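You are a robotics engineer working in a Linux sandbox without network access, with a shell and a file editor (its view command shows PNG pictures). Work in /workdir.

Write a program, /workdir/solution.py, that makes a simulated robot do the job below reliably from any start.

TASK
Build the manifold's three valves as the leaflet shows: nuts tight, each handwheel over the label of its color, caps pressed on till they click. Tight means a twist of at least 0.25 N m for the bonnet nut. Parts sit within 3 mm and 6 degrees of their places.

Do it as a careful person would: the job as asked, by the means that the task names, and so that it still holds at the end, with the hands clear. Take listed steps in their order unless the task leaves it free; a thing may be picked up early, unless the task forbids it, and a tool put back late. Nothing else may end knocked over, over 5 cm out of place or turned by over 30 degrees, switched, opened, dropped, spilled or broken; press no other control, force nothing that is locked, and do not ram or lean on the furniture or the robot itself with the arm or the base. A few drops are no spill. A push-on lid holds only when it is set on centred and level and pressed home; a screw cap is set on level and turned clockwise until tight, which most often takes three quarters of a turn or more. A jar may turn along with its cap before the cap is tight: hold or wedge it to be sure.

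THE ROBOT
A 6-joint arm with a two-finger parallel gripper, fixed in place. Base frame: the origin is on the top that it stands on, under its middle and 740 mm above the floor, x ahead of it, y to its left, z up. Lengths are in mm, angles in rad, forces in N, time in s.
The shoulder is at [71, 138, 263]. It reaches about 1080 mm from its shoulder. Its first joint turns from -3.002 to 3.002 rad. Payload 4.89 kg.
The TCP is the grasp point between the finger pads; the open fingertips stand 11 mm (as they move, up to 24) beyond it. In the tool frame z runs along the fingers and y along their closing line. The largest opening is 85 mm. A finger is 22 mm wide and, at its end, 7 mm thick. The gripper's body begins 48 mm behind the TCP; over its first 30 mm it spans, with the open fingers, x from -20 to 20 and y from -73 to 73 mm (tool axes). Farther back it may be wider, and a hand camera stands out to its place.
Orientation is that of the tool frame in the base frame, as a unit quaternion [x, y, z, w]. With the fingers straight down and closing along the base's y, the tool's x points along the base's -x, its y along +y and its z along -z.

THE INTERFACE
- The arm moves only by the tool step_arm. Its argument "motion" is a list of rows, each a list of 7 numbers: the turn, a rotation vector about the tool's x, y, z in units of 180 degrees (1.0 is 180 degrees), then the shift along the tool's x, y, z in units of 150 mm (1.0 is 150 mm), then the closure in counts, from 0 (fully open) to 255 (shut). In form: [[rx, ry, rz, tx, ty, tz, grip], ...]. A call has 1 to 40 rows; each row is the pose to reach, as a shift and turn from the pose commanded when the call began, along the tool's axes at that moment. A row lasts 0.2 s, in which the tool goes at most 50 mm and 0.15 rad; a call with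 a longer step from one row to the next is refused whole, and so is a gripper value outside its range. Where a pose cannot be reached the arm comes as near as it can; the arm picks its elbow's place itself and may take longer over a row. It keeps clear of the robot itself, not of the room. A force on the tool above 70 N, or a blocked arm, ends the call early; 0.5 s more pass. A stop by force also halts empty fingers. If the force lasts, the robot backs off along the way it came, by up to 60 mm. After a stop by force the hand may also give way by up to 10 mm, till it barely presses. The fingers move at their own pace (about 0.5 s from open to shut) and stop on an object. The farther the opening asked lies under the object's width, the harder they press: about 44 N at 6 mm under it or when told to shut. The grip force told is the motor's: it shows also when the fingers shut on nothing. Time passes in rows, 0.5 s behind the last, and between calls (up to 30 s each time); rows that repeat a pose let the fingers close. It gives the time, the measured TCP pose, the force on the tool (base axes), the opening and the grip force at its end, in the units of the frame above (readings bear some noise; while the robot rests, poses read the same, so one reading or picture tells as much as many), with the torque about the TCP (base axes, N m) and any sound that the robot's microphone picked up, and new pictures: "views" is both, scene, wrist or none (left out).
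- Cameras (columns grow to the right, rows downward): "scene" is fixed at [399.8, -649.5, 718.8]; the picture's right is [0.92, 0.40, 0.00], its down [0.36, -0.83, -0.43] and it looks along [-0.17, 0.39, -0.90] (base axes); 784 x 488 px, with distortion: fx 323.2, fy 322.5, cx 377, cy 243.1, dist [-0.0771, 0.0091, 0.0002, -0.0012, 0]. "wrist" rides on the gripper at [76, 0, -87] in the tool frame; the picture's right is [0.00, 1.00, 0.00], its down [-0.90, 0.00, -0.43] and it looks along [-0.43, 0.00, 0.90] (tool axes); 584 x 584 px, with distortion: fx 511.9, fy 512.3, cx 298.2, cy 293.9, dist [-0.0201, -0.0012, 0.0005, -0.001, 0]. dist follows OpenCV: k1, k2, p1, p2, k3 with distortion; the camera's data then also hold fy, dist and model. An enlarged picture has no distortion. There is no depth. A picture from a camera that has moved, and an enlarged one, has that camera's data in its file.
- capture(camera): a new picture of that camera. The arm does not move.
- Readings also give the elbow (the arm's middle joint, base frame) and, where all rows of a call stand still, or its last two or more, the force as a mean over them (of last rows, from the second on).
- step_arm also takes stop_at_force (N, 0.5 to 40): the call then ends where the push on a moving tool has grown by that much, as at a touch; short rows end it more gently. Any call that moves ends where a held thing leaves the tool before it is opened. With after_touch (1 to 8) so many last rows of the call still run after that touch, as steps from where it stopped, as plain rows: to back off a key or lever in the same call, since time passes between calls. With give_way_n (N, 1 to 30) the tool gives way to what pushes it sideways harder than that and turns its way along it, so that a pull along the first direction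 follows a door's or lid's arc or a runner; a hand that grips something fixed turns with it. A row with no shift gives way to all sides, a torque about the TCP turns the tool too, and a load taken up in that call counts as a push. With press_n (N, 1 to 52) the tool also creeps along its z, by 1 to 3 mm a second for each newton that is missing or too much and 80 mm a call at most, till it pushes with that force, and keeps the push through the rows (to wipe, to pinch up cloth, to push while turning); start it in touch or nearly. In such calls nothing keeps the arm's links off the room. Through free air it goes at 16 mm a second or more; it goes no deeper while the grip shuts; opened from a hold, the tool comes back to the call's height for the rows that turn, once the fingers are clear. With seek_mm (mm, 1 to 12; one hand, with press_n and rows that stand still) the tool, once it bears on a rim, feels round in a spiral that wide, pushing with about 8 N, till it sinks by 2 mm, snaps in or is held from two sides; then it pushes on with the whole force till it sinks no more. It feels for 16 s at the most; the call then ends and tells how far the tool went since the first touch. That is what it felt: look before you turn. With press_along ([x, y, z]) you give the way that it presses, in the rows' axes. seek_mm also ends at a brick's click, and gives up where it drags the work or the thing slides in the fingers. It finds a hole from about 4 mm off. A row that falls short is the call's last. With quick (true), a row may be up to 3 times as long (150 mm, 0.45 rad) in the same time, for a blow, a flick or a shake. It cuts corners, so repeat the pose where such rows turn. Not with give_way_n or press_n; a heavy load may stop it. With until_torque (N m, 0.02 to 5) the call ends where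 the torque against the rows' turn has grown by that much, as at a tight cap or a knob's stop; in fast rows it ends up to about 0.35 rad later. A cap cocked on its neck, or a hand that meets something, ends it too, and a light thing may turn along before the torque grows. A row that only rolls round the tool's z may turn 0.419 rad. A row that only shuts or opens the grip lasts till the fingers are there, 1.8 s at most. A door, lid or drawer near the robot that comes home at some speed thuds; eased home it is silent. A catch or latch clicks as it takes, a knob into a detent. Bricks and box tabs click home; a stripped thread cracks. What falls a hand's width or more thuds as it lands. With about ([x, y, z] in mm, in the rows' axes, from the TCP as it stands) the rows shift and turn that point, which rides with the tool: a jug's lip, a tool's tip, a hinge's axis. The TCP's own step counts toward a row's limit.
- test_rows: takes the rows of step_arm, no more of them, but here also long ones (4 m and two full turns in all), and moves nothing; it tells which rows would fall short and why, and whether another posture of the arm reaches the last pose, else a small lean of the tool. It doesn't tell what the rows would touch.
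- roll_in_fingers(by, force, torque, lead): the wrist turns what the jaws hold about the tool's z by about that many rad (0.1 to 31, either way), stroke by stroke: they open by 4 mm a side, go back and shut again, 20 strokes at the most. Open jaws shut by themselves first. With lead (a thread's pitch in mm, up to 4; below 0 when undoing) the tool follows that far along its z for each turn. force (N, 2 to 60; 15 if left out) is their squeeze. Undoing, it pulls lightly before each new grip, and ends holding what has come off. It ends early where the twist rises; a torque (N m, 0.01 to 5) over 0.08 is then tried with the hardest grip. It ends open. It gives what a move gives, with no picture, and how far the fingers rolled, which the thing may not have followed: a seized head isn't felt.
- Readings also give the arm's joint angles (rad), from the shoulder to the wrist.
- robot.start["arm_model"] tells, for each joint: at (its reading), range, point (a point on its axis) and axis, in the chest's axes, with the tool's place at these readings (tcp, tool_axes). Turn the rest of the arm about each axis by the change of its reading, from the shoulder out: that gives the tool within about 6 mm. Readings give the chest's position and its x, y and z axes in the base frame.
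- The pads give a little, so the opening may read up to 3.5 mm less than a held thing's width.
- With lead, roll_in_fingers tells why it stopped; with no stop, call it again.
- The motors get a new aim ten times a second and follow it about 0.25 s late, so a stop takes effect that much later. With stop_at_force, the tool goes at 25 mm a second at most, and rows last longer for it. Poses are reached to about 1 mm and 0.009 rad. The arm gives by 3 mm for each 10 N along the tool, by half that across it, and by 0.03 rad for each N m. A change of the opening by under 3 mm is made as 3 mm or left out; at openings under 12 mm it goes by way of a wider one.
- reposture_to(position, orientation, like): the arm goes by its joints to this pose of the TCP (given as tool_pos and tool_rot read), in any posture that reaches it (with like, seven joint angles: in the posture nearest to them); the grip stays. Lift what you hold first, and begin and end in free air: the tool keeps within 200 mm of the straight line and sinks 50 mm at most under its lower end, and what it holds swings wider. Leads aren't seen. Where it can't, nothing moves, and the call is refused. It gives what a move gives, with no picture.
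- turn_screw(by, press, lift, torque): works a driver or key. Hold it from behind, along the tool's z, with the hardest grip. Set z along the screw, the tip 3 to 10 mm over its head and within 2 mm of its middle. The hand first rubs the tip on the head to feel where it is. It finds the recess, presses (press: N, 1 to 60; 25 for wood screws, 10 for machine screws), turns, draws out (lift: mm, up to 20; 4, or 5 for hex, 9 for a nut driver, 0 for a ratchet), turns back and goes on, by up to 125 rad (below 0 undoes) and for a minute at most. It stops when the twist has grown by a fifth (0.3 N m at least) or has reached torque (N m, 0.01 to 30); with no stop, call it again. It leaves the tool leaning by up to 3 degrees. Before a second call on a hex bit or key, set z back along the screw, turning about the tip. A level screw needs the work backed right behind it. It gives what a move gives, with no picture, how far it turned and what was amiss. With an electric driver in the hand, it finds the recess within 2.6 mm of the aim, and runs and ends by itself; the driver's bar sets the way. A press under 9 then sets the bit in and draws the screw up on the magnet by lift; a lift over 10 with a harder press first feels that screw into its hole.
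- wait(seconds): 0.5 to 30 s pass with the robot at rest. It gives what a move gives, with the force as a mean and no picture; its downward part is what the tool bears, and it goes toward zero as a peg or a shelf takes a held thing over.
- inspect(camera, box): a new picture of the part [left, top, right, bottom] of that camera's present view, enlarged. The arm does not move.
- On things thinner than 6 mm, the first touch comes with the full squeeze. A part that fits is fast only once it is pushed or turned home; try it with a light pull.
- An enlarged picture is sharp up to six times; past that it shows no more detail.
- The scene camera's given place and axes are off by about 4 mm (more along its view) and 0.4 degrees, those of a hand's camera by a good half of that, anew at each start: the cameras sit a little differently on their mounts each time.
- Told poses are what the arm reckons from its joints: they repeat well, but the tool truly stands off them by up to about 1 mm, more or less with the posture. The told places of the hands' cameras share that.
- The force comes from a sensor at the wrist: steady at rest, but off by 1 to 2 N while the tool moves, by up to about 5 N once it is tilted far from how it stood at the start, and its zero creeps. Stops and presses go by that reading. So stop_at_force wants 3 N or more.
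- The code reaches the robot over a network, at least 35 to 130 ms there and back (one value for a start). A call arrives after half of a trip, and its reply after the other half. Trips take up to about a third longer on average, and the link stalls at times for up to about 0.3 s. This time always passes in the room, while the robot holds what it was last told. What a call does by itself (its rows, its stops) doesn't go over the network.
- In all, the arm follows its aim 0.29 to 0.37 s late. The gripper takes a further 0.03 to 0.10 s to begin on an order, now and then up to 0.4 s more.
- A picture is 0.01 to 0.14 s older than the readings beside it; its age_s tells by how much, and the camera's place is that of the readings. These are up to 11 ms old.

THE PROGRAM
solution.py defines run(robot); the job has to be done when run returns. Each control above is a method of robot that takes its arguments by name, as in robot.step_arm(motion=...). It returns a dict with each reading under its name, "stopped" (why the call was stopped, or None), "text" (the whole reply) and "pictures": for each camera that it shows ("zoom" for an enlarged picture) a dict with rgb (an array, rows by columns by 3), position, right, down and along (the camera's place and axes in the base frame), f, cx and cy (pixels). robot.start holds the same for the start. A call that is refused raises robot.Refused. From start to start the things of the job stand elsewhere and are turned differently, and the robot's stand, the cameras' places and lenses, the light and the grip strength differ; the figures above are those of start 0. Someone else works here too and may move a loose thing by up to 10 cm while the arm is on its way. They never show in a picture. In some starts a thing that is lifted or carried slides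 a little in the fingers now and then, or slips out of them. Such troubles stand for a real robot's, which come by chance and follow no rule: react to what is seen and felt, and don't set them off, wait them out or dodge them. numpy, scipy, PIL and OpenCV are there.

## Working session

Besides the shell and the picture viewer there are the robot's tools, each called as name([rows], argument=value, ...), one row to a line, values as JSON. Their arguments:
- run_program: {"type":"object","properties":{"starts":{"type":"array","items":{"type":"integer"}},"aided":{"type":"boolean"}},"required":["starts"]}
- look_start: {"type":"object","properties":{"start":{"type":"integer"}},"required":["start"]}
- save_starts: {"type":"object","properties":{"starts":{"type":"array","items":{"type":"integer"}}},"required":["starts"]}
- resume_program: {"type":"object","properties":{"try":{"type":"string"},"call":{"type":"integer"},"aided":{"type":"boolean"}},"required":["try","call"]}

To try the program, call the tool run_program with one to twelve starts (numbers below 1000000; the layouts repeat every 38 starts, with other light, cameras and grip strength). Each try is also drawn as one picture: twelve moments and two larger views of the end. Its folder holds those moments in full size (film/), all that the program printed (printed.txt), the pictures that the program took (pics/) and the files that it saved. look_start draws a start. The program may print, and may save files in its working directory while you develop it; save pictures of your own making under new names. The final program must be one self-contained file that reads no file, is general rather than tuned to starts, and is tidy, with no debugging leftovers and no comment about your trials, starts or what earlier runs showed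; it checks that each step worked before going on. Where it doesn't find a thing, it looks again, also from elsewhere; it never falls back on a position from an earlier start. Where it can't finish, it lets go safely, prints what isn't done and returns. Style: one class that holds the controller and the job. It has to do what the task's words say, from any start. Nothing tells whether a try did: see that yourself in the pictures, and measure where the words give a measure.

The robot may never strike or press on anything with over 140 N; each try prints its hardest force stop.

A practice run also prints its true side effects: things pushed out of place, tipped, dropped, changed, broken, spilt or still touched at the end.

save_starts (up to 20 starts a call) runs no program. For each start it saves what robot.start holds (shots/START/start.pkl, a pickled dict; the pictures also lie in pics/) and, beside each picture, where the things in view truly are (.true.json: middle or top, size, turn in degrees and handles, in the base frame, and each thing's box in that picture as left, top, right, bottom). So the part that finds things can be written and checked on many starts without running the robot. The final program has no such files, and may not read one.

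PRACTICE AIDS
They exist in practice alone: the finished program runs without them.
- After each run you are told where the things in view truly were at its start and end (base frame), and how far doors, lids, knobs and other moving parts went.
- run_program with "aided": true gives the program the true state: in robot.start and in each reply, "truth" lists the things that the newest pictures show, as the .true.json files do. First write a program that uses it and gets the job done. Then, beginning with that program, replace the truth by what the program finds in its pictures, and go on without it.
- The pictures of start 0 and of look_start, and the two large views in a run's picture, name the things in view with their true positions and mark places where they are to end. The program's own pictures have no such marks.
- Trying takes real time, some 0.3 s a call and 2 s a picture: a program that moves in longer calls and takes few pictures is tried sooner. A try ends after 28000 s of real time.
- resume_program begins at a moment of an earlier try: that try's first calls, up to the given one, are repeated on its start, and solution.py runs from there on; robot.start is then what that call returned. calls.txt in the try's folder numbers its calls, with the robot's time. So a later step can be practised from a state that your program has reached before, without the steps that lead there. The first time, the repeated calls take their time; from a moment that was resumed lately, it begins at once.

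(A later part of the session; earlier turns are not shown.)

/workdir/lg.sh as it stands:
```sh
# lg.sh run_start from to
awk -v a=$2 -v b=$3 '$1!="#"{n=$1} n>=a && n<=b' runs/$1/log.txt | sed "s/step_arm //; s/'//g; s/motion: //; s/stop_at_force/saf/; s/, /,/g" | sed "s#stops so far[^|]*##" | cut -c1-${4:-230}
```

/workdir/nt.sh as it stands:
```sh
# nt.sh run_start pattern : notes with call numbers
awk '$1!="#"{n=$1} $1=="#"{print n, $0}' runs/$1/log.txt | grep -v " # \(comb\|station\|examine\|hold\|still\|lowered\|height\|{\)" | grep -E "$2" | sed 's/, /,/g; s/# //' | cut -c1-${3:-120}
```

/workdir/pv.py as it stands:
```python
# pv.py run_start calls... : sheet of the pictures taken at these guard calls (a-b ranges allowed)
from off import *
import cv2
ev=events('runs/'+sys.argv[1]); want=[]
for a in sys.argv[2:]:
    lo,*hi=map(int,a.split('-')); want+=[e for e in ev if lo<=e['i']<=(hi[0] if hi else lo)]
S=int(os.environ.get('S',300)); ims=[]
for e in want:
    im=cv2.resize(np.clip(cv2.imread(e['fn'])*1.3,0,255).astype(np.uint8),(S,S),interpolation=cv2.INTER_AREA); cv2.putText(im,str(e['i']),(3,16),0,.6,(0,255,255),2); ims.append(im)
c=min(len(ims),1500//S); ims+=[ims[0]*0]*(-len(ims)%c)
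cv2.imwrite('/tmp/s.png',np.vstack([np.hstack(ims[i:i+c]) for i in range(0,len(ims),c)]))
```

run_program(starts=[2,23,36,31,7,10,16,20,26,29])

```text
start 2: the program ran to its end; ended at 2039 s after 788 calls; force stops 0; side effects: valve wheel0 on the floor; picture: runs/050_start2/film.png
truly, at the start (base frame, mm): valve cartridge middle [374.0, -566.0, 32.0], turned -66.0 degrees; chrome cover middle [198.0, -385.0, 11.0], turned -101.0 degrees; blue handwheel middle [235.0, -494.0, 8.0], turned -108.0 degrees; valve cartridge middle [307.0, -518.0, 32.0], turned 120.0 degrees; chrome cover middle [33.0, -626.0, 11.0], turned 48.0 degrees; red handwheel middle [84.0, -335.0, 8.0], turned 83.0 degrees; valve cartridge middle [206.0, -785.0, 32.0], turned -77.0 degrees; chrome cover middle [-252.0, -597.0, 11.0], turned -102.0 degrees; green handwheel middle [108.0, -701.0, 8.0], turned -36.0 degrees; bonnet nut middle [396.0, -834.0, 8.0], turned -38.0 degrees; stem cap middle [490.0, -593.0, 8.0], turned -30.0 degrees; bonnet nut middle [335.0, -899.0, 8.0], turned -121.0 degrees; stem cap middle [183.0, -725.0, 8.0], turned -173.0 degrees; stem cap middle [291.0, -405.0, 8.0], turned 64.0 degrees
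truly, at the end (base frame, mm): valve cartridge middle [127.0, -551.0, 98.0], turned -96.0 degrees; chrome cover middle [261.0, -686.0, 85.0], turned -179.0 degrees; valve cartridge middle [195.0, -618.0, 98.0], turned -99.0 degrees; red handwheel middle [194.0, -618.0, 114.0], turned 90.0 degrees; valve cartridge middle [262.0, -686.0, 98.0], turned -114.0 degrees; green handwheel middle [108.0, -701.0, 8.0], turned -36.0 degrees; stem cap middle [490.0, -593.0, 8.0], turned -30.0 degrees; bonnet nut middle [127.0, -552.0, 84.0], turned -110.0 degrees; stem cap middle [246.0, -627.0, 20.0], turned 74.0 degrees; stem cap middle [195.0, -618.0, 130.0], turned 44.0 degrees; leaflet middle [-5.0, -798.0, 133.0], turned 135.0 degrees; cartridge holder middle [318.0, -799.0, 9.0], turned 135.0 degrees
A cartridge fell out of the fingers.
A nut fell out of the fingers.
A cover fell out of the fingers.
A wheel fell out of the fingers.
A cap fell out of the fingers.
--
Not done on the blue valve: wheel, cap
Not done on the green valve: cover, wheel, cap

start 23: the program ran to its end; ended at 1609 s after 731 calls; force stops 0; side effects: none; picture: runs/050_start23/film.png
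truly, at the start (base frame, mm): valve cartridge middle [343.0, -378.0, 32.0], turned 31.0 degrees; chrome cover middle [219.0, -285.0, 11.0], turned 140.0 degrees; blue handwheel middle [312.0, -198.0, 8.0], turned 28.0 degrees; valve cartridge middle [431.0, -146.0, 32.0], turned -102.0 degrees; chrome cover middle [326.0, -103.0, 11.0], turned -114.0 degrees; red handwheel middle [410.0, -393.0, 8.0], turned 87.0 degrees; valve cartridge middle [676.0, -499.0, 32.0], turned 112.0 degrees; chrome cover middle [184.0, -206.0, 11.0], turned 179.0 degrees; green handwheel middle [178.0, -370.0, 8.0], turned 85.0 degrees; bonnet nut middle [755.0, -329.0, 8.0], turned -50.0 degrees; stem cap middle [493.0, -101.0, 8.0], turned 16.0 degrees; bonnet nut middle [571.0, -135.0, 8.0], turned -48.0 degrees; stem cap middle [381.0, -220.0, 8.0], turned 177.0 degrees; bonnet nut middle [567.0, -394.0, 8.0], turned 152.0 degrees; stem cap middle [245.0, -152.0, 8.0], turned -104.0 degrees
truly, at the end (base frame, mm): chrome cover middle [330.0, -300.0, 85.0], turned 34.0 degrees; blue handwheel middle [520.0, -300.0, 114.0], turned 80.0 degrees; valve cartridge middle [330.0, -300.0, 98.0], turned 170.0 degrees; chrome cover middle [519.0, -300.0, 85.0], turned -135.0 degrees; red handwheel middle [425.0, -300.0, 114.0], turned -8.0 degrees; chrome cover middle [425.0, -299.0, 85.0], turned 177.0 degrees; green handwheel middle [330.0, -300.0, 114.0], turned 89.0 degrees; stem cap middle [520.0, -300.0, 130.0], turned -4.0 degrees; stem cap middle [425.0, -300.0, 130.0], turned 86.0 degrees; stem cap middle [330.0, -300.0, 130.0], turned 97.0 degrees; leaflet middle [407.0, -550.0, 133.0], turned -177.0 degrees; cartridge holder middle [640.0, -340.0, 9.0], turned 180.0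 degrees
A cartridge fell out of the fingers.
A nut fell out of the fingers.
A cover fell out of the fingers.
A wheel fell out of the fingers.
A cap fell out of the fingers.
A cap fell out of the fingers.
--
A cap slid in the fingers.

start 36: the program ran to its end; ended at 1448 s after 649 calls; force stops 0; side effects: none; picture: runs/050_start36/film.png
truly, at the start (base frame, mm): valve cartridge middle [329.0, -478.0, 32.0], turned 30.0 degrees; chrome cover middle [77.0, -297.0, 11.0], turned 171.0 degrees; blue handwheel middle [3.0, -487.0, 8.0], turned 120.0 degrees; valve cartridge middle [312.0, -897.0, 32.0], turned 108.0 degrees; chrome cover middle [87.0, -674.0, 11.0], turned 14.0 degrees; red handwheel middle [-93.0, -529.0, 8.0], turned -175.0 degrees; valve cartridge middle [289.0, -568.0, 32.0], turned 56.0 degrees; chrome cover middle [-191.0, -603.0, 11.0], turned 78.0 degrees; green handwheel middle [238.0, -401.0, 8.0], turned -96.0 degrees; bonnet nut middle [413.0, -649.0, 8.0], turned -42.0 degrees; stem cap middle [402.0, -800.0, 8.0], turned 125.0 degrees; bonnet nut middle [183.0, -770.0, 8.0], turned 62.0 degrees; stem cap middle [3.0, -620.0, 8.0], turned -126.0 degrees; bonnet nut middle [496.0, -695.0, 8.0], turned -143.0 degrees; stem cap middle [385.0, -608.0, 8.0], turned -27.0 degrees
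truly, at the end (base frame, mm): chrome cover middle [195.0, -619.0, 85.0], turned 171.0 degrees; blue handwheel middle [262.0, -685.0, 114.0], turned 0.0 degrees; valve cartridge middle [128.0, -551.0, 98.0], turned 52.0 degrees; chrome cover middle [262.0, -685.0, 85.0], turned 100.0 degrees; red handwheel middle [195.0, -618.0, 114.0], turned -170.0 degrees; chrome cover middle [128.0, -552.0, 85.0], turned -156.0 degrees; green handwheel middle [128.0, -551.0, 114.0], turned -122.0 degrees; stem cap middle [262.0, -686.0, 130.0], turned 141.0 degrees; stem cap middle [195.0, -618.0, 130.0], turned 33.0 degrees; stem cap middle [128.0, -551.0, 130.0], turned -140.0 degrees; leaflet middle [5.0, -809.0, 133.0], turned 135.0 degrees; cartridge holder middle [319.0, -799.0, 9.0], turned 135.0 degrees
A cartridge fell out of the fingers.
A nut fell out of the fingers.
A cover fell out of the fingers.
A wheel fell out of the fingers.
A cap fell out of the fingers.
A cap fell out of the fingers.
--

start 31: the program ran to its end; ended at 1778 s after 758 calls; force stops 0; side effects: none; picture: runs/050_start31/film.png
truly, at the start (base frame, mm): valve cartridge middle [367.0, -607.0, 32.0], turned 68.0 degrees; chrome cover middle [277.0, -449.0, 11.0], turned 122.0 degrees; blue handwheel middle [-29.0, -364.0, 8.0], turned -71.0 degrees; valve cartridge middle [466.0, -720.0, 32.0], turned 27.0 degrees; chrome cover middle [-170.0, -529.0, 11.0], turned -161.0 degrees; red handwheel middle [92.0, -588.0, 8.0], turned -67.0 degrees; valve cartridge middle [155.0, -630.0, 32.0], turned 63.0 degrees; chrome cover middle [-17.0, -493.0, 11.0], turned 47.0 degrees; green handwheel middle [-223.0, -402.0, 8.0], turned -115.0 degrees; bonnet nut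 middle [440.0, -557.0, 8.0], turned -97.0 degrees; stem cap middle [199.0, -730.0, 8.0], turned 173.0 degrees; bonnet nut middle [340.0, -387.0, 8.0], turned 71.0 degrees; stem cap middle [221.0, -291.0, 8.0], turned -176.0 degrees; bonnet nut middle [406.0, -814.0, 8.0], turned 72.0 degrees; stem cap middle [15.0, -422.0, 8.0], turned -66.0 degrees
truly, at the end (base frame, mm): valve cartridge middle [128.0, -481.0, 98.0], turned -128.0 degrees; chrome cover middle [262.0, -615.0, 85.0], turned 122.0 degrees; blue handwheel middle [262.0, -615.0, 114.0], turned -90.0 degrees; chrome cover middle [127.0, -481.0, 85.0], turned -26.0 degrees; red handwheel middle [195.0, -548.0, 114.0], turned -90.0 degrees; chrome cover middle [194.0, -548.0, 85.0], turned -109.0 degrees; green handwheel middle [128.0, -481.0, 114.0], turned -90.0 degrees; stem cap middle [194.0, -548.0, 130.0], turned -103.0 degrees; stem cap middle [262.0, -615.0, 130.0], turned -176.0 degrees; stem cap middle [128.0, -481.0, 130.0], turned -159.0 degrees; leaflet middle [5.0, -738.0, 133.0], turned 135.0 degrees; cartridge holder middle [318.0, -728.0, 9.0], turned 135.0 degrees
A cartridge fell out of the fingers.
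A nut fell out of the fingers.
A cover fell out of the fingers.
A wheel fell out of the fingers.
A cap fell out of the fingers.
A cap fell out of the fingers.
--

start 7: the program ran to its end; ended at 1660 s after 760 calls; force stops 0; side effects: none; picture: runs/050_start7/film.png
truly, at the start (base frame, mm): valve cartridge middle [248.0, -492.0, 32.0], turned -129.0 degrees; chrome cover middle [72.0, -371.0, 11.0], turned 68.0 degrees; blue handwheel middle [25.0, -601.0, 8.0], turned -140.0 degrees; valve cartridge middle [452.0, -840.0, 32.0], turned -91.0 degrees; chrome cover middle [115.0, -698.0, 11.0], turned -125.0 degrees; red handwheel middle [-77.0, -416.0, 8.0], turned 175.0 degrees; valve cartridge middle [460.0, -494.0, 32.0], turned 84.0 degrees; green handwheel middle [217.0, -404.0, 8.0], turned 166.0 degrees; bonnet nut middle [179.0, -761.0, 8.0], turned -16.0 degrees; stem cap middle [277.0, -555.0, 8.0], turned 86.0 degrees; bonnet nut middle [341.0, -961.0, 8.0], turned -101.0 degrees; stem cap middle [393.0, -552.0, 8.0], turned 66.0 degrees; bonnet nut middle [437.0, -738.0, 8.0], turned 139.0 degrees; stem cap middle [305.0, -393.0, 8.0], turned 163.0 degrees; cartridge holder middle [283.0, -764.0, 9.0], turned 135.0 degrees; leaflet middle [-31.0, -773.0, 133.0], turned 135.0 degrees
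truly, at the end (base frame, mm): blue handwheel middle [226.0, -651.0, 114.0], turned -59.0 degrees; chrome cover middle [227.0, -650.0, 85.0], turned 175.0 degrees; red handwheel middle [160.0, -583.0, 114.0], turned 150.0 degrees; valve cartridge middle [92.0, -516.0, 98.0], turned 88.0 degrees; chrome cover middle [92.0, -516.0, 85.0], turned 16.0 degrees; green handwheel middle [92.0, -516.0, 114.0], turned 150.0 degrees; stem cap middle [226.0, -650.0, 130.0], turned 79.0 degrees; stem cap middle [92.0, -516.0, 130.0], turned 38.0 degrees; stem cap middle [160.0, -583.0, 130.0], turned 152.0 degrees; leaflet middle [-31.0, -773.0, 133.0], turned 135.0 degrees; cartridge holder middle [283.0, -764.0, 9.0], turned 135.0 degrees
A cartridge fell out of the fingers.
A cover fell out of the fingers.
A wheel fell out of the fingers.
A cap fell out of the fingers.
A cap fell out of the fingers.
--
A nut fell out of the fingers.
A wheel slid in the fingers.
A cap fell out of the fingers.

start 10: the program ran to its end; ended at 1511 s after 672 calls; force stops 0; side effects: none; picture: runs/050_start10/film.png
truly, at the start (base frame, mm): valve cartridge middle [370.0, 914.0, 32.0], turned -105.0 degrees; chrome cover middle [125.0, 372.0, 11.0], turned -168.0 degrees; blue handwheel middle [552.0, 282.0, 8.0], turned 45.0 degrees; valve cartridge middle [173.0, 746.0, 32.0], turned -44.0 degrees; chrome cover middle [90.0, 531.0, 11.0], turned 87.0 degrees; red handwheel middle [409.0, 534.0, 8.0], turned 155.0 degrees; valve cartridge middle [442.0, 647.0, 32.0], turned -171.0 degrees; chrome cover middle [413.0, 355.0, 11.0], turned -108.0 degrees; green handwheel middle [294.0, 277.0, 8.0], turned -25.0 degrees; bonnet nut middle [107.0, 718.0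, 8.0], turned 68.0 degrees; stem cap middle [151.0, 802.0, 8.0], turned -161.0 degrees; bonnet nut middle [430.0, 933.0, 8.0], turned -146.0 degrees; stem cap middle [251.0, 346.0, 8.0], turned 26.0 degrees; bonnet nut middle [387.0, 648.0, 8.0], turned 95.0 degrees; stem cap middle [398.0, 728.0, 8.0], turned 127.0 degrees; leaflet middle [569.0, 575.0, 133.0], turned -90.0 degrees
truly, at the end (base frame, mm): valve cartridge middle [300.0, 480.0, 98.0], turned -125.0 degrees; chrome cover middle [299.0, 574.0, 85.0], turned -178.0 degrees; blue handwheel middle [300.0, 670.0, 114.0], turned -110.0 degrees; chrome cover middle [300.0, 480.0, 85.0], turned 159.0 degrees; red handwheel middle [300.0, 575.0, 114.0], turned 120.0 degrees; chrome cover middle [299.0, 670.0, 85.0], turned -76.0 degrees; green handwheel middle [301.0, 480.0, 114.0], turned -29.0 degrees; stem cap middle [300.0, 670.0, 130.0], turned 179.0 degrees; stem cap middle [300.0, 575.0, 130.0], turned 35.0 degrees; stem cap middle [300.0, 480.0, 130.0], turned 178.0 degrees; leaflet middle [569.0, 575.0, 133.0], turned -90.0 degrees; cartridge holder middle [340.0, 790.0, 9.0], turned -90.0 degrees
A cartridge fell out of the fingers.
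A cover fell out of the fingers.
A wheel fell out of the fingers.
A cap fell out of the fingers.
A cap fell out of the fingers.
--
A cartridge slid in the fingers.
A cover fell out of the fingers.
A cover fell out of the fingers.

start 16: the program ran to its end; ended at 1598 s after 721 calls; force stops 0; side effects: none; picture: runs/050_start16/film.png
truly, at the start (base frame, mm): valve cartridge middle [801.0, -394.0, 32.0], turned 161.0 degrees; chrome cover middle [335.0, -134.0, 11.0], turned 104.0 degrees; blue handwheel middle [175.0, -334.0, 8.0], turned -32.0 degrees; valve cartridge middle [751.0, -499.0, 32.0], turned -93.0 degrees; chrome cover middle [337.0, -421.0, 11.0], turned -28.0 degrees; red handwheel middle [217.0, -481.0, 8.0], turned 164.0 degrees; valve cartridge middle [560.0, -48.0, 32.0], turned 107.0 degrees; chrome cover middle [450.0, -427.0, 11.0], turned 88.0 degrees; green handwheel middle [264.0, -304.0, 8.0], turned 69.0 degrees; bonnet nut middle [625.0, -129.0, 8.0], turned -149.0 degrees; stem cap middle [194.0, -253.0, 8.0], turned 48.0 degrees; bonnet nut middle [825.0, -309.0, 8.0], turned -46.0 degrees; stem cap middle [276.0, -229.0, 8.0], turned -8.0 degrees; bonnet nut middle [526.0, -419.0, 8.0], turned -27.0 degrees; stem cap middle [446.0, -113.0, 8.0], turned 145.0 degrees; leaflet middle [475.0, -569.0, 133.0], turned 180.0 degrees
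truly, at the end (base frame, mm): valve cartridge middle [397.0, -155.0, 10.0], turned -58.0 degrees; chrome cover middle [335.0, -134.0, 11.0], turned 104.0 degrees; blue handwheel middle [570.0, -300.0, 114.0], turned 20.0 degrees; valve cartridge middle [475.0, -300.0, 98.0], turned -113.0 degrees; chrome cover middle [475.0, -300.0, 85.0], turned -9.0 degrees; red handwheel middle [475.0, -300.0, 114.0], turned 48.0 degrees; chrome cover middle [570.0, -300.0, 85.0], turned -150.0 degrees; green handwheel middle [264.0, -304.0, 8.0], turned 69.0 degrees; stem cap middle [711.0, -76.0, 9.0], turned 45.0 degrees; bonnet nut middle [825.0, -308.0, 8.0], turned -46.0 degrees; stem cap middle [570.0, -300.0, 130.0], turned 33.0 degrees; stem cap middle [475.0, -300.0, 130.0], turned 117.0 degrees; leaflet middle [475.0, -569.0, 133.0], turned 180.0 degrees; cartridge holder middle [690.0, -340.0, 9.0], turned 180.0 degrees
A cartridge fell out of the fingers.
A nut fell out of the fingers.
A cover fell out of the fingers.
A wheel fell out of the fingers.
A cap fell out of the fingers.
--
Not done on the green valve: cartridge, nut, cover, wheel, cap

start 20: the program ran to its end; ended at 1344 s after 580 calls; force stops 0; side effects: valve nut1 on the floor; picture: runs/050_start20/film.png
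truly, at the start (base frame, mm): valve cartridge middle [292.0, -378.0, 32.0], turned 124.0 degrees; chrome cover middle [53.0, -381.0, 11.0], turned -97.0 degrees; blue handwheel middle [219.0, -305.0, 8.0], turned 125.0 degrees; valve cartridge middle [436.0, -797.0, 32.0], turned 28.0 degrees; chrome cover middle [-75.0, -430.0, 11.0], turned -70.0 degrees; red handwheel middle [-185.0, -584.0, 8.0], turned 16.0 degrees; valve cartridge middle [127.0, -609.0, 32.0], turned -85.0 degrees; chrome cover middle [-42.0, -534.0, 11.0], turned 124.0 degrees; green handwheel middle [107.0, -297.0, 8.0], turned -179.0 degrees; bonnet nut middle [369.0, -407.0, 8.0], turned -99.0 degrees; stem cap middle [30.0, -516.0, 8.0], turned -59.0 degrees; bonnet nut middle [460.0, -616.0, 8.0], turned 134.0 degrees; stem cap middle [387.0, -533.0, 8.0], turned 174.0 degrees; bonnet nut middle [532.0, -732.0, 8.0], turned 162.0 degrees; stem cap middle [134.0, -387.0, 8.0], turned -56.0 degrees; leaflet middle [76.0, -782.0, 133.0], turned 137.0 degrees
truly, at the end (base frame, mm): 
A cartridge fell out of the fingers.
A nut fell out of the fingers.
A cover fell out of the fingers.
A wheel fell out of the fingers.
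--
A cartridge slid in the fingers.
Not done on the green valve: nut, cover, wheel, cap

start 26: the program ran to its end; ended at 1750 s after 645 calls; force stops 0; side effects: none; picture: runs/050_start26/film.png
truly, at the start (base frame, mm): valve cartridge middle [419.0, -90.0, 32.0], turned -29.0 degrees; chrome cover middle [184.0, -73.0, 11.0], turned -132.0 degrees; blue handwheel middle [81.0, -384.0, 8.0], turned 116.0 degrees; valve cartridge middle [464.0, -39.0, 32.0], turned -50.0 degrees; chrome cover middle [434.0, -315.0, 11.0], turned 120.0 degrees; red handwheel middle [179.0, -291.0, 8.0], turned 22.0 degrees; valve cartridge middle [423.0, 16.0, 32.0], turned -59.0 degrees; chrome cover middle [296.0, -309.0, 11.0], turned -178.0 degrees; green handwheel middle [319.0, 12.0, 8.0], turned -137.0 degrees; bonnet nut middle [742.0, -176.0, 8.0], turned -103.0 degrees; stem cap middle [682.0, -62.0, 8.0], turned 162.0 degrees; bonnet nut middle [588.0, 7.0, 8.0], turned 64.0 degrees; bonnet nut middle [652.0, -192.0, 8.0], turned 109.0 degrees; stem cap middle [167.0, -181.0, 8.0], turned -82.0 degrees
truly, at the end (base frame, mm): chrome cover middle [959.0, 172.0, 24.0], turned 156.0 degrees; blue handwheel middle [470.0, -200.0, 114.0], turned 160.0 degrees; valve cartridge middle [375.0, -200.0, 98.0], turned -81.0 degrees; chrome cover middle [470.0, -200.0, 85.0], turned -155.0 degrees; red handwheel middle [375.0, -200.0, 114.0], turned 60.0 degrees; valve cartridge middle [494.0, -346.0, 10.0], turned -66.0 degrees; chrome cover middle [375.0, -200.0, 85.0], turned -171.0 degrees; green handwheel middle [319.0, 12.0, 8.0], turned -137.0 degrees; bonnet nut middle [742.0, -176.0, 8.0], turned -103.0 degrees; stem cap middle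 [375.0, -200.0, 130.0], turned 162.0 degrees; stem cap middle [470.0, -200.0, 130.0], turned -37.0 degrees; stem cap middle [472.0, -101.0, 9.0], turned -142.0 degrees; leaflet middle [375.0, -470.0, 133.0], turned 180.0 degrees; cartridge holder middle [590.0, -241.0, 9.0], turned -180.0 degrees
A cartridge fell out of the fingers.
A nut fell out of the fingers.
A cover fell out of the fingers.
A wheel fell out of the fingers.
A cap fell out of the fingers.
A cap fell out of the fingers.
--
Not done on the green valve: cartridge, nut, cover, wheel, cap

start 29: the program ran to its end; ended at 2312 s after 910 calls; force stops 2, the hardest at 106 N; side effects: none; picture: runs/050_start29/film.png
truly, at the start (base frame, mm): valve cartridge middle [364.0, -134.0, 32.0], turned 174.0 degrees; chrome cover middle [410.0, -370.0, 11.0], turned 166.0 degrees; blue handwheel middle [390.0, -54.0, 8.0], turned -27.0 degrees; valve cartridge middle [688.0, -484.0, 32.0], turned 23.0 degrees; chrome cover middle [309.0, -373.0, 11.0], turned 139.0 degrees; red handwheel middle [131.0, -363.0, 8.0], turned 62.0 degrees; valve cartridge middle [639.0, -433.0, 10.0], turned -5.0 degrees; chrome cover middle [236.0, -100.0, 11.0], turned 35.0 degrees; green handwheel middle [229.0, -253.0, 8.0], turned -33.0 degrees; bonnet nut middle [655.0, -57.0, 8.0], turned 159.0 degrees; stem cap middle [460.0, -117.0, 8.0], turned 57.0 degrees; bonnet nut middle [554.0, -144.0, 8.0], turned 175.0 degrees; stem cap middle [693.0, -216.0, 8.0], turned -107.0 degrees; bonnet nut middle [512.0, -376.0, 8.0], turned -116.0 degrees; stem cap middle [223.0, -171.0, 8.0], turned 19.0 degrees; cartridge holder middle [633.0, -291.0, 9.0], turned -178.0 degrees
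truly, at the end (base frame, mm): valve cartridge middle [380.0, -114.0, 10.0], turned 178.0 degrees; chrome cover middle [324.0, 43.0, 11.0], turned 9.0 degrees; blue handwheel middle [520.0, -250.0, 114.0], turned -29.0 degrees; chrome cover middle [520.0, -250.0, 85.0], turned 169.0 degrees; red handwheel middle [425.0, -250.0, 114.0], turned 168.0 degrees; valve cartridge middle [425.0, -250.0, 98.0], turned 140.0 degrees; chrome cover middle [425.0, -249.0, 85.0], turned 20.0 degrees; green handwheel middle [229.0, -253.0, 8.0], turned -33.0 degrees; bonnet nut middle [673.0, -33.0, 20.0], turned 75.0 degrees; stem cap middle [520.0, -250.0, 130.0], turned 48.0 degrees; stem cap middle [425.0, -250.0, 130.0], turned 50.0 degrees; stem cap middle [559.0, -72.0, 8.0], turned -175.0 degrees; leaflet middle [416.0, -519.0, 133.0], turned 180.0 degrees; cartridge holder middle [633.0, -291.0, 9.0], turned -178.0 degrees
A cartridge fell out of the fingers.
A nut fell out of the fingers.
A cover fell out of the fingers.
A wheel fell out of the fingers.
A cap fell out of the fingers.
A cap fell out of the fingers.
--
A cartridge slid in the fingers.
A cartridge fell out of the fingers.
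A cover slid in the fingers.
Not done on the green valve: cartridge, nut, cover, wheel, cap
```

```bash
cd /workdir; sh nt.sh 050_start16 "cartridge|rake|[A-Z]{4}" 130 | sed -n '4,60p'
```

```text
82 parts 15 wheel wheel cover cap cap cap wheel cover cover nut cartridge nut cartridge nut cartridge
93 STRESS drop cartridge [391.0,-185.5,153.2]
97 identify cartridge [379.81,-188.4,18.18] -0.24 [0.53,0.96,0.01,0.79]
109 STRESS drop nut [637.2,-265.3,133.7]
124 STRESS drop cover [560.2,-303.2,160.2]
139 STRESS drop wheel [506.9,-155.5,169.9]
156 STRESS drop cap [533.7,-217.0,141.2]
166 MISGRIP 0.0
167 NOTHELD
168 STRESSED wheel1 wheel1 cover1 cap1 cover1 nut1 cartridge1 nut1 cartridge1 cartridge0 nut1 cover1 wheel1 cap1
168 pick cartridge [379.81,-188.4,18.18] -0.24
175 MISGRIP 25.4
176 NOTHELD
177 pick cartridge [560.24,-48.78,0.0] 1.0
199 pick cartridge [750.62,-499.95,0.0] 1.0
221 pick cartridge [380.18,-188.16,18.18] -0.24
227 MISGRIP 25.7
228 NOTHELD
229 pick cartridge [378.25,-187.43,18.18] -0.24
235 MISGRIP 25.4
236 NOTHELD
237 pick cartridge [373.45,-184.82,18.18] -0.24
244 MISGRIP 25.4
245 NOTHELD
246 pick cartridge [373.24,-184.06,18.18] -0.24
246 NOWAY cartridge [373.24,-184.06,18.18]
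246 rake [-1.0,236.2,80.59,-0.0,0.0,0.2] [77.94,45.0,0.0] 22.58
254 identify cartridge [403.25,-155.5,18.18] -0.24 [0.52,0.94,0.0,0.78]
254 pick cartridge [403.25,-155.5,18.18] -0.24
260 MISGRIP 25.4
261 NOTHELD
262 pick cartridge [403.5,-155.84,18.18] -0.24
269 MISGRIP 25.4
270 NOTHELD
271 pick cartridge [402.92,-156.19,18.18] -0.24
277 MISGRIP 25.4
278 NOTHELD
279 pick cartridge [403.7,-156.21,18.18] -0.24
286 MISGRIP 25.4
287 NOTHELD
288 pick cartridge [404.14,-155.6,18.18] -0.24
288 NOWAY cartridge [404.14,-155.6,18.18]
288 rake [-0.87,251.15,80.34,0.0,-0.0,0.77] [22.5,38.97,0.0] 28.23
296 identify cartridge [419.6,-128.57,18.18] -0.24 [0.5,0.94,0.0,0.73]
296 pick cartridge [419.6,-128.57,18.18] -0.24
302 MISGRIP 25.4
303 NOTHELD
304 pick cartridge [420.13,-128.48,18.18] -0.24
311 MISGRIP 25.4
312 NOTHELD
313 pick cartridge [420.07,-128.6,18.18] -0.24
319 MISGRIP 25.4
320 NOTHELD
321 pick cartridge [419.08,-128.65,18.18] -0.24
328 MISGRIP 25.4
329 NOTHELD
330 pick cartridge [419.81,-128.29,18.18] -0.24
```

```bash
cd /workdir && grep -n "stopped" runs/050_start29/log.txt | grep -v "as much as was asked\|twist at the wrist" | cut -c1-330; sh nt.sh 050_start29 "cartridge|rake|[A-Z]{4}" 130 | sed -n '4,90p'
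```

```text
483:330 step_arm {'motion': 15} 657.3 [512.4, -123.0, 146.5] [-0.2, 0.4, -0.2] [-0.05, -0.01, 0.01] 0.0 33.5 heard: thud|stopped in row 8: the held thing left the tool; the commanded pose is now the measured one
734:487 step_arm {'motion': 23, 'press_n': 6, 'press_along': [0.002855030666070451, -0.0034432430107268716, 0.9999899963886962], 'give_way_n': 15} 1014.9 [359.6, -149.2, 24.0] [0.4, -0.9, 0.0] [0.1, 0.04, 0.01] 0.0 33.4 stops so far: 1, the hardest at 106 N|stopped in row 23: the force on the tool passed its limit at 106 N (the 
748:495 step_arm {'motion': 23, 'press_n': 6, 'press_along': [-0.00029604203796939157, 0.004462633693984546, 0.9999899985797982], 'give_way_n': 15} 1050.2 [359.9, -150.0, 24.0] [1.8, -2.0, 0.9] [0.11, 0.07, 0.0] 0.0 33.4 stops so far: 2, the hardest at 106 N|stopped in row 23: the force on the tool passed its limit at 96 N (the 
76 identify cartridge [631.69,-402.54,18.18] -0.24 [0.39,0.93,0.0,0.65]
80 identify cartridge [688.37,-484.3,0.0] 1.0 [0.6,0.93,0.0,0.81]
87 parts 15 wheel cover cartridge cap wheel cover nut cover nut cap cap cartridge cartridge nut wheel
97 STRESS drop cartridge [500.2,-206.3,143.9]
101 identify cartridge [492.49,-107.99,18.18] -0.24 [0.49,0.9,0.0,0.72]
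112 STRESS drop nut [431.3,-181.3,163.3]
127 STRESS drop cover [280.7,-230.4,156.2]
142 STRESS drop wheel [364.1,-100.5,163.5]
147 identify cartridge [354.52,-145.23,11.59] 0.07 [0.49,0.92,0.0,0.76]
159 STRESS drop cap [326.8,-178.5,158.0]
178 STRESS drop cap [615.3,-152.1,170.6]
184 identify cartridge [473.02,-99.8,18.18] -0.24 [0.5,0.96,0.0,0.76]
184 STRESSED wheel1 cover1 cover1 nut1 nut1 cap1 cartridge0 wheel1 cartridge0 wheel1 cartridge0 cover1 nut-1 cap1 cap1
184 pick cartridge [473.02,-99.8,18.18] -0.24
191 SETDOWN 0 -0.73
203 identify cartridge [664.92,-30.78,0.0] 1.0 [0.65,1.0,0.0,0.92]
203 pick cartridge [631.69,-402.54,18.18] -0.24
210 SETDOWN 0 -1.78
220 identify cartridge [576.35,-30.5,11.59] 0.07 [0.46,0.93,0.0,0.73]
220 pick cartridge [354.52,-145.23,11.59] 0.07
226 MISGRIP 25.1
227 NOTHELD
228 pick cartridge [576.35,-30.5,11.59] 0.07
235 SETDOWN 0 -1.57
238 SLID
238 SETDOWN 0 -1.66
248 identify cartridge [576.1,-30.78,11.59] 0.07 [0.49,0.95,0.0,0.77]
248 pick cartridge [576.1,-30.78,11.59] 0.07
254 MISGRIP 0.0
255 NOTHELD
256 pick cartridge [664.92,-30.78,0.0] 1.0
278 pick cartridge [354.69,-145.28,11.59] 0.07
285 MISGRIP 25.1
286 NOTHELD
288 pick cartridge [576.01,-30.77,11.59] 0.07
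292 REPLAN cartridge [576.01,-30.77,11.59] [574.74,-30.34,18.18] -0.24
292 pick cartridge [356.74,-145.71,11.59] 0.07
299 MISGRIP 25.7
300 NOTHELD
301 pick cartridge [574.74,-30.34,18.18] -0.24
309 SETDOWN 0 -0.74
321 identify cartridge [666.17,-30.48,0.0] 1.0 [0.64,1.0,0.0,0.9]
321 pick cartridge [666.17,-30.48,0.0] 1.0
330 RETRY
330 DROPPED [512.4,-123.0,146.5]
334 identify cartridge [569.0,-77.13,18.18] -0.24 [0.49,0.93,0.0,0.74]
334 pick cartridge [569.0,-77.13,18.18] -0.24
341 SETDOWN 1 -0.74
353 identify cartridge [665.63,-30.69,0.0] 1.0 [0.64,1.0,0.0,0.9]
353 pick cartridge [665.63,-30.69,0.0] 1.0
375 pick cartridge [356.79,-146.04,11.59] 0.07
382 MISGRIP 25.7
383 NOTHELD
384 pick cartridge [357.08,-145.9,11.59] 0.07
384 NOWAY cartridge [357.08,-145.9,11.59]
384 rake [-0.95,211.43,78.67,0.0,-0.0,-0.92] [0.0,45.0,0.0] 15.93
392 identify cartridge [356.6,-102.9,13.06] -0.01 [0.49,0.95,0.0,0.77]
393 pick cartridge [356.6,-102.9,13.06] -0.01
399 MISGRIP 0.0
400 NOTHELD
401 pick cartridge [356.35,-103.0,11.59] 0.07
405 identify cartridge [372.36,-110.34,18.18] -0.24 [0.57,0.9,0.0,0.8]
405 MOVED cartridge [356.35,-103.0,11.59]
407 pick cartridge [372.36,-110.34,18.18] -0.24
413 MISGRIP 25.1
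414 NOTHELD
415 pick cartridge [372.19,-110.25,18.18] -0.24
422 MISGRIP 25.1
423 NOTHELD
424 pick cartridge [372.1,-110.28,18.18] -0.24
430 MISGRIP 25.1
431 NOTHELD
432 pick cartridge [371.94,-110.36,18.18] -0.24
439 MISGRIP 25.1
440 NOTHELD
441 pick cartridge [372.11,-109.8,18.18] -0.24
441 NOWAY cartridge [372.11,-109.8,18.18]
441 rake [-0.84,207.43,80.98,-0.0,-0.0,0.47] [22.5,38.97,0.0] 9.86
449 identify cartridge [385.25,-83.39,18.18] -0.24 [0.48,0.91,0.0,0.71]
449 pick cartridge [385.25,-83.39,18.18] -0.24
455 MISGRIP 25.1
456 NOTHELD
457 pick cartridge [385.05,-83.51,18.18] -0.24
464 MISGRIP 25.1
465 NOTHELD
466 pick cartridge [385.05,-83.36,18.18] -0.24
472 MISGRIP 25.1
```

```bash
cd /workdir && sh lg.sh 050_start29 481 497 420 | grep -v "# \(examine\|identify\)"; echo; sh lg.sh 050_start16 168 176 200; S=370 python3 pv.py 050_start16 97 171-172 224 257 299 324
```

```text
481 {2} 996.8 [380.2,-114.4,27.2] [0.1,-0.4,0.7] [0.01,0.01,0.02] 25.1 40.9 
# MISGRIP 25.1
482 {1} 998.0 [380.2,-114.3,27.1] [-0.1,-0.2,0.8] [0.02,0.01,0.02] 30.8 0.0 
# NOTHELD
483 {11} 1001.0 [378.9,-116.9,102.6] [-0.3,-0.6,-0.6] [0.1,-0.04,0.0] 30.8 0.1 
# pick cartridge [385.65,-83.05,18.18] -0.24
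# NOWAY cartridge [385.65,-83.05,18.18]
# rake [-0.75,211.0,80.68,0.0,0.0,0.08] [-22.5,-38.97,0.0] 14.33
484 test_rows {10}  every row is in reach
485 {9} 1005.0 [379.7,-114.0,101.2] [-0.4,-0.9,0.0] [0.13,-0.04,0.0] 0.0 33.6 
486 {21,saf: 4} 1009.7 [379.3,-113.8,48.4] [-0.2,-0.3,0.8] [0.0,-0.01,0.02] 0.0 33.2 stopped in row 20: the force on the tool changed by as much as was asked; the commanded pose now lies on the rows line,as far along as the tool got
487 {23,press_n: 6,press_along: [0.002855030666070451,-0.0034432430107268716,0.9999899963886962],give_way_n: 15} 1014.9 [359.6,-149.2,24.0] [0.4,-0.9,0.0] [0.1,0.04,0.01] 0.0 33.4 |stopped in row 23: the force on the tool passed its limit at 106 N (the readings are from after the stop); the commanded pose is now the measured one
488 {7} 1017.1 [359.4,-148.9,51.8] [0.0,-0.2,-0.2] [0.02,0.01,0.0] 0.0 33.7 
489 test_rows {7}  every row is in reach
490 {12,saf: 14,views: wrist} 1028.9 [363.4,-179.9,309.4] [-0.6,-1.1,0.2] [0.14,-0.07,-0.07] 0.0 33.3 
491 inspect {camera: wrist,box: [272,195,398,321]}  4.63 times; it has an f,cx and cy of its own
# pick cartridge [386.53,-83.07,18.18] -0.24
# NOWAY cartridge [386.53,-83.07,18.18]
# rake [-0.75,212.63,80.85,-0.0,-0.0,0.05] [-22.5,-38.97,0.0] 14.3
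492 test_rows {8}  every row is in reach
493 {7} 1040.2 [380.4,-113.6,101.7] [0.0,-0.7,0.3] [0.11,0.0,0.01] 0.0 33.4 
494 {21,saf: 4} 1044.9 [380.5,-113.4,48.8] [-0.4,-0.9,1.0] [0.1,-0.06,0.02] 0.0 33.1 |stopped in row 20: the force on the tool changed by as much as was asked; the commanded pose now lies on the rows line,as far along as the tool got
495 {23,press_n: 6,press_along: [-0.00029604203796939157,0.004462633693984546,0.9999899985797982],give_way_n: 15} 1050.2 [359.9,-150.0,24.0] [1.8,-2.0,0.9] [0.11,0.07,0.0] 0.0 33.4 |stopped in row 23: the force on the tool passed its limit at 96 N (the readings are from after the stop); the commanded pose is now the measured one
496 {7} 1052.4 [359.9,-149.7,51.7] [-0.1,-0.5,-0.5] [0.07,-0.01,0.01] 0.0 33.6 
497 test_rows {7}  every row is in reach

168 {11} 260.6 [276.1,-229.1,101.1] [0.0,-1.0,-0.5] [0.13,-0.01,-0.02] 32.8 0.1 
# STRESSED wheel1 wheel1 cover1 cap1 cover1 nut1 cartridge1 nut1 cartridge1 cartridge0 nut1 cover1 wheel1 cap1
# pick cartridge [379.81,-188.4,18.18] -0.24
# station False 16.0 [-0.82,252.21,75.76,0.02,-0.17,1.45] 10.0 [8.45,9.91,73.86]
169 test_rows {11}  every row is in reach
170 {11,views: wrist} 263.9 [372.0,-199.3,102.1] [0.1,-0.6,0.5] [0.08,0.0,-0.04] 30.0 0.0 
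171 inspect {camera: wrist,box: [0,181,238,419]}  2.43 times; it has an f,cx and cy of its own
# identify cap [292.04,-174.41,-0.0] 1.0 [0.8,0.87,0.0,0.86]
172 inspect {camera: wrist,box: [153,136,427,410]}  2.12 times; it has an f,cx and cy of its own
# examine cartridge [380.18,-188.16,18.18] -0.24 [0.59,0.93,0.03,0.82,0.81] [380.49,-187.82,18.9] -0.24
173 {2} 267.3 [369.4,-200.5,92.0] [0.2,-0.1,0.7] [0.03,0.01,-0.02] 30.0 0.1 
174 {13,saf: 6} 270.6 [362.9,-208.4,28.8] [0.6,-0.3,0.4] [0.06,0.08,-0.02] 30.0 0.1 
175 {2} 271.8 [362.9,-208.2,28.9] [1.2,-0.7,1.0] [0.16,0.14,-0.04] 25.4 38.3 
# MISGRIP 25.4
176 {1} 272.9 [362.8,-208.2,28.9] [1.2,-0.8,0.1] [0.11,0.16,-0.04] 31.2 0.0 
# NOTHELD
```

View /tmp/s.png

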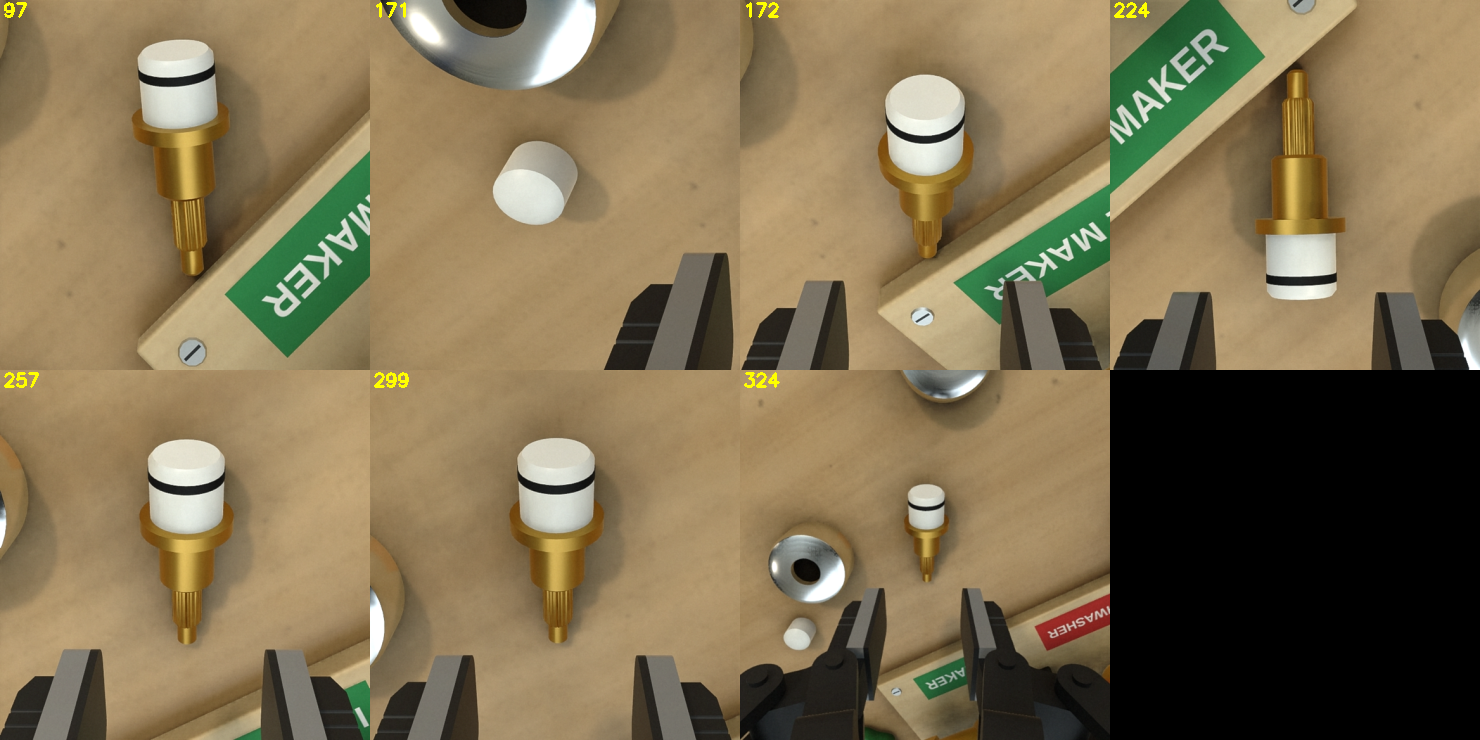

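```bash
cd /workdir && for v in 7 8 9 10; do echo v$v; grep -A6 "self.travel(posture, then=\[touch" src_v$v/f_job.py | head -8; done; grep -l "^# rake" runs/0[34]*/log.txt runs/050*/log.txt | head -30; grep -h -A4 "^# rake" runs/04[0-5]*/log.txt runs/03*/log.txt | grep give_way | cut -c1-200 | head
```

```text
v7
            if usable.max() > 0 and self.travel(posture, then=[touch, self.shifted(touch, shift)]):
                self.line(self.shifted(touch, -8 * UP), step=3, stop_at_force=4)
                self.nudge(-8 * GIVE * UP)
                self.nudge(shift, step=4, stop_at_force=15)
                self.withdraw(self.shifted(self.pose, 28 * UP))
                part.pose = self.shifted(part.pose, shift)
                return
v8
            if usable.max() > 0 and self.travel(posture, then=[touch, self.shifted(touch, shift)]):
                self.line(self.shifted(touch, -12 * UP), step=3, stop_at_force=4)
                self.nudge(-8 * GIVE * UP)
                self.nudge(shift, step=4, stop_at_force=15)
                self.withdraw(self.shifted(self.pose, 28 * UP))
                part.pose = self.shifted(part.pose, shift)
                return
v9
            if usable.max() > 0 and self.travel(posture, then=[touch, self.shifted(touch, shift)]):
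                self.line(self.shifted(touch, -12 * UP), step=3, stop_at_force=4)
                self.nudge(-8 * GIVE * UP)
                self.nudge(shift, step=4, stop_at_force=15)
                self.withdraw(self.shifted(self.pose, 28 * UP))
                part.pose = self.shifted(part.pose, shift)
                return
v10
            if usable.max() > 0 and self.travel(posture, then=[touch, self.shifted(touch, shift)]):
                self.line(self.shifted(touch, -12 * UP), step=3, stop_at_force=4)
                self.nudge(shift, step=2, press_n=6, press_along=(-self.pose[2, :3]).tolist(), give_way_n=15)
                self.withdraw(self.shifted(self.pose, 28 * UP))
                part.pose = self.shifted(part.pose, shift)
                return

runs/038_start17/log.txt
runs/039_start55/log.txt
runs/041_start29/log.txt
runs/044_start64/log.txt
runs/045_start60/log.txt
runs/045_start61/log.txt
runs/045_start62/log.txt
runs/045_start64/log.txt
runs/045_start65/log.txt
runs/048_start11/log.txt
runs/048_start2/log.txt
runs/048_start36/log.txt
runs/050_start10/log.txt
runs/050_start16/log.txt
runs/050_start29/log.txt
runs/050_start31/log.txt
runs/050_start7/log.txt
145 step_arm {'motion': 23, 'press_n': 6, 'press_along': [0.008938556419140745, -0.00022786123250940126, 0.999960024345174], 'give_way_n': 15} 236.0 [398.6, -386.5, 24.1] [1.6, -3.6, 7.1] [-0.24, 0.21
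153 step_arm {'motion': 23, 'press_n': 6, 'press_along': [0.002188477088005185, 0.003348730023145045, 0.9999919982556196], 'give_way_n': 15} 260.1 [501.4, -509.8, 39.8] [-1.9, 0.6, 6.1] [-0.05, 0.18, 
162 step_arm {'motion': 23, 'press_n': 6, 'press_along': [-0.12955225252865443, 0.11049227937171643, 0.9853972143577403], 'give_way_n': 15} 283.9 [225.8, -254.9, 39.8] [-1.3, 1.4, 5.8] [-0.25, 0.26, 0
678 step_arm {'motion': 23, 'press_n': 6, 'press_along': [-0.0039442169319312565, -0.0021081159463770508, 0.9999899994499697], 'give_way_n': 15} 1553.8 [443.6, -421.9, 23.8] [-3.0, 0.8, 7.2] [-0.04, 0
145 step_arm {'motion': 23, 'press_n': 6, 'press_along': [0.0011157043383503375, -0.0016595602165426165, 0.9999980005298598], 'give_way_n': 15} 225.6 [638.3, -65.6, 23.9] [3.4, -2.4, 6.6] [-0.05, 0.07
153 step_arm {'motion': 23, 'press_n': 6, 'press_along': [0.000530253461154432, -0.00192892202472782, 0.9999979990435428], 'give_way_n': 15} 247.7 [615.2, -135.9, 39.8] [-2.4, 0.5, 5.4] [-0.01, 0.02, 
161 step_arm {'motion': 23, 'press_n': 6, 'press_along': [0.005438752008516309, -0.029777067196001178, 0.9995417681346762], 'give_way_n': 15} 269.3 [289.8, -161.7, 39.3] [1.5, -1.7, 7.0] [-0.01, 0.05,
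132 step_arm {'motion': 23, 'press_n': 6, 'press_along': [-0.0011216567730274539, -0.001655493419013782, 0.9999980006118129], 'give_way_n': 15} 181.8 [365.9, -439.8, 24.0] [-0.7, -3.9, 6.6] [-0.06, 0.
139 step_arm {'motion': 23, 'press_n': 6, 'press_along': [-0.004182359682932733, -0.0015841362357162715, 0.9999899991399264], 'give_way_n': 15} 202.8 [446.0, -628.5, 39.6] [-3.8, 0.6, 7.6] [-0.14, -0.
148 step_arm {'motion': 23, 'press_n': 6, 'press_along': [0.0012363449402383265, -0.0015724387104002018, 0.9999979994418443], 'give_way_n': 15} 225.5 [175.1, -323.5, 39.3] [-2.0, 0.0, 5.2] [0.03, -0.0
```

```bash
cd /workdir && sh nt.sh 050_start26 "cartridge|rake|[A-Z]{4}" 130 | sed -n '4,50p'; echo; sh nt.sh 050_start2 "cover|rake|STRESS" 130 | sed -n '4,60p'
```

```text
88 parts 15 wheel wheel cover cap wheel nut cover cover cartridge cap nut cap nut cartridge cartridge
99 STRESS drop cartridge [549.2,-144.2,166.4]
103 identify cartridge [619.56,-34.82,18.18] -0.24 [0.49,0.99,0.0,0.77]
115 STRESS drop nut [427.0,-209.6,145.8]
131 STRESS drop cover [437.3,-185.7,141.7]
145 STRESS drop wheel [320.7,-112.6,167.6]
161 STRESS drop cap [424.6,-55.4,144.1]
177 STRESS drop cap [353.3,-151.2,150.1]
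181 STRESSED wheel1 wheel1 cover1 cartridge1 nut1 cap1 nut1 cartridge1 cartridge0 cover1 nut1 wheel0 cap0 cap1
181 pick cartridge [418.79,-90.25,0.0] 1.0
204 pick cartridge [463.79,-39.63,0.0] 1.0
226 pick cartridge [619.56,-34.82,18.18] -0.24
231 NOTHELD
232 pick cartridge [619.32,-35.16,18.18] -0.24
239 MOVED cartridge [619.32,-35.16,18.18]
393 identify cartridge [137.75,-111.27,4.23] 0.88 [0.15,0.94,0.41,0.28]
408 NOWAY nut [465.83,-234.27,30.4]
411 identify cartridge [472.07,-367.99,18.18] -0.24 [0.48,0.95,0.0,0.71]
444 MOVED nut [396.81,-283.84,19.2]
476 MOVED cover [442.05,-267.95,56.41]
528 MOVED wheel [228.14,-116.15,25.09]
542 SETDOWN 0 1.05
597 NOTHELD

82 parts 15 wheel wheel cover cartridge cap cover cover wheel cartridge cap nut nut nut cartridge cap
92 STRESS drop cartridge [229.2,-640.7,178.0]
96 identify cover [225.43,-513.05,19.84] 0.56 [0.24,0.97,0.05,0.51]
108 STRESS drop nut [195.5,-434.3,164.5]
113 identify cover [198.68,-337.29,0.2] 1.0 [0.76,0.98,0.0,1.06]
124 STRESS drop cover [326.5,-636.7,131.8]
138 STRESS drop wheel [291.4,-693.7,175.5]
152 STRESS drop cap [215.2,-517.8,142.7]
161 STRESSED wheel1 cap1 cover1 wheel1 nut1 nut1 cap1 cartridge0 cover1 nut1 cartridge0 cartridge0 cap-1
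443 pick cover [198.68,-337.29,0.2] 1.0
462 pick cover [-252.72,-596.79,0.2] 1.0
468 identify cover [-276.02,-708.84,0.2] 1.0 [0.05,0.0,0.0,-0.13]
485 identify cover [392.52,-506.62,0.2] 1.0 [0.84,1.0,0.0,1.04]
485 pick cover [392.52,-506.62,0.2] 1.0
```

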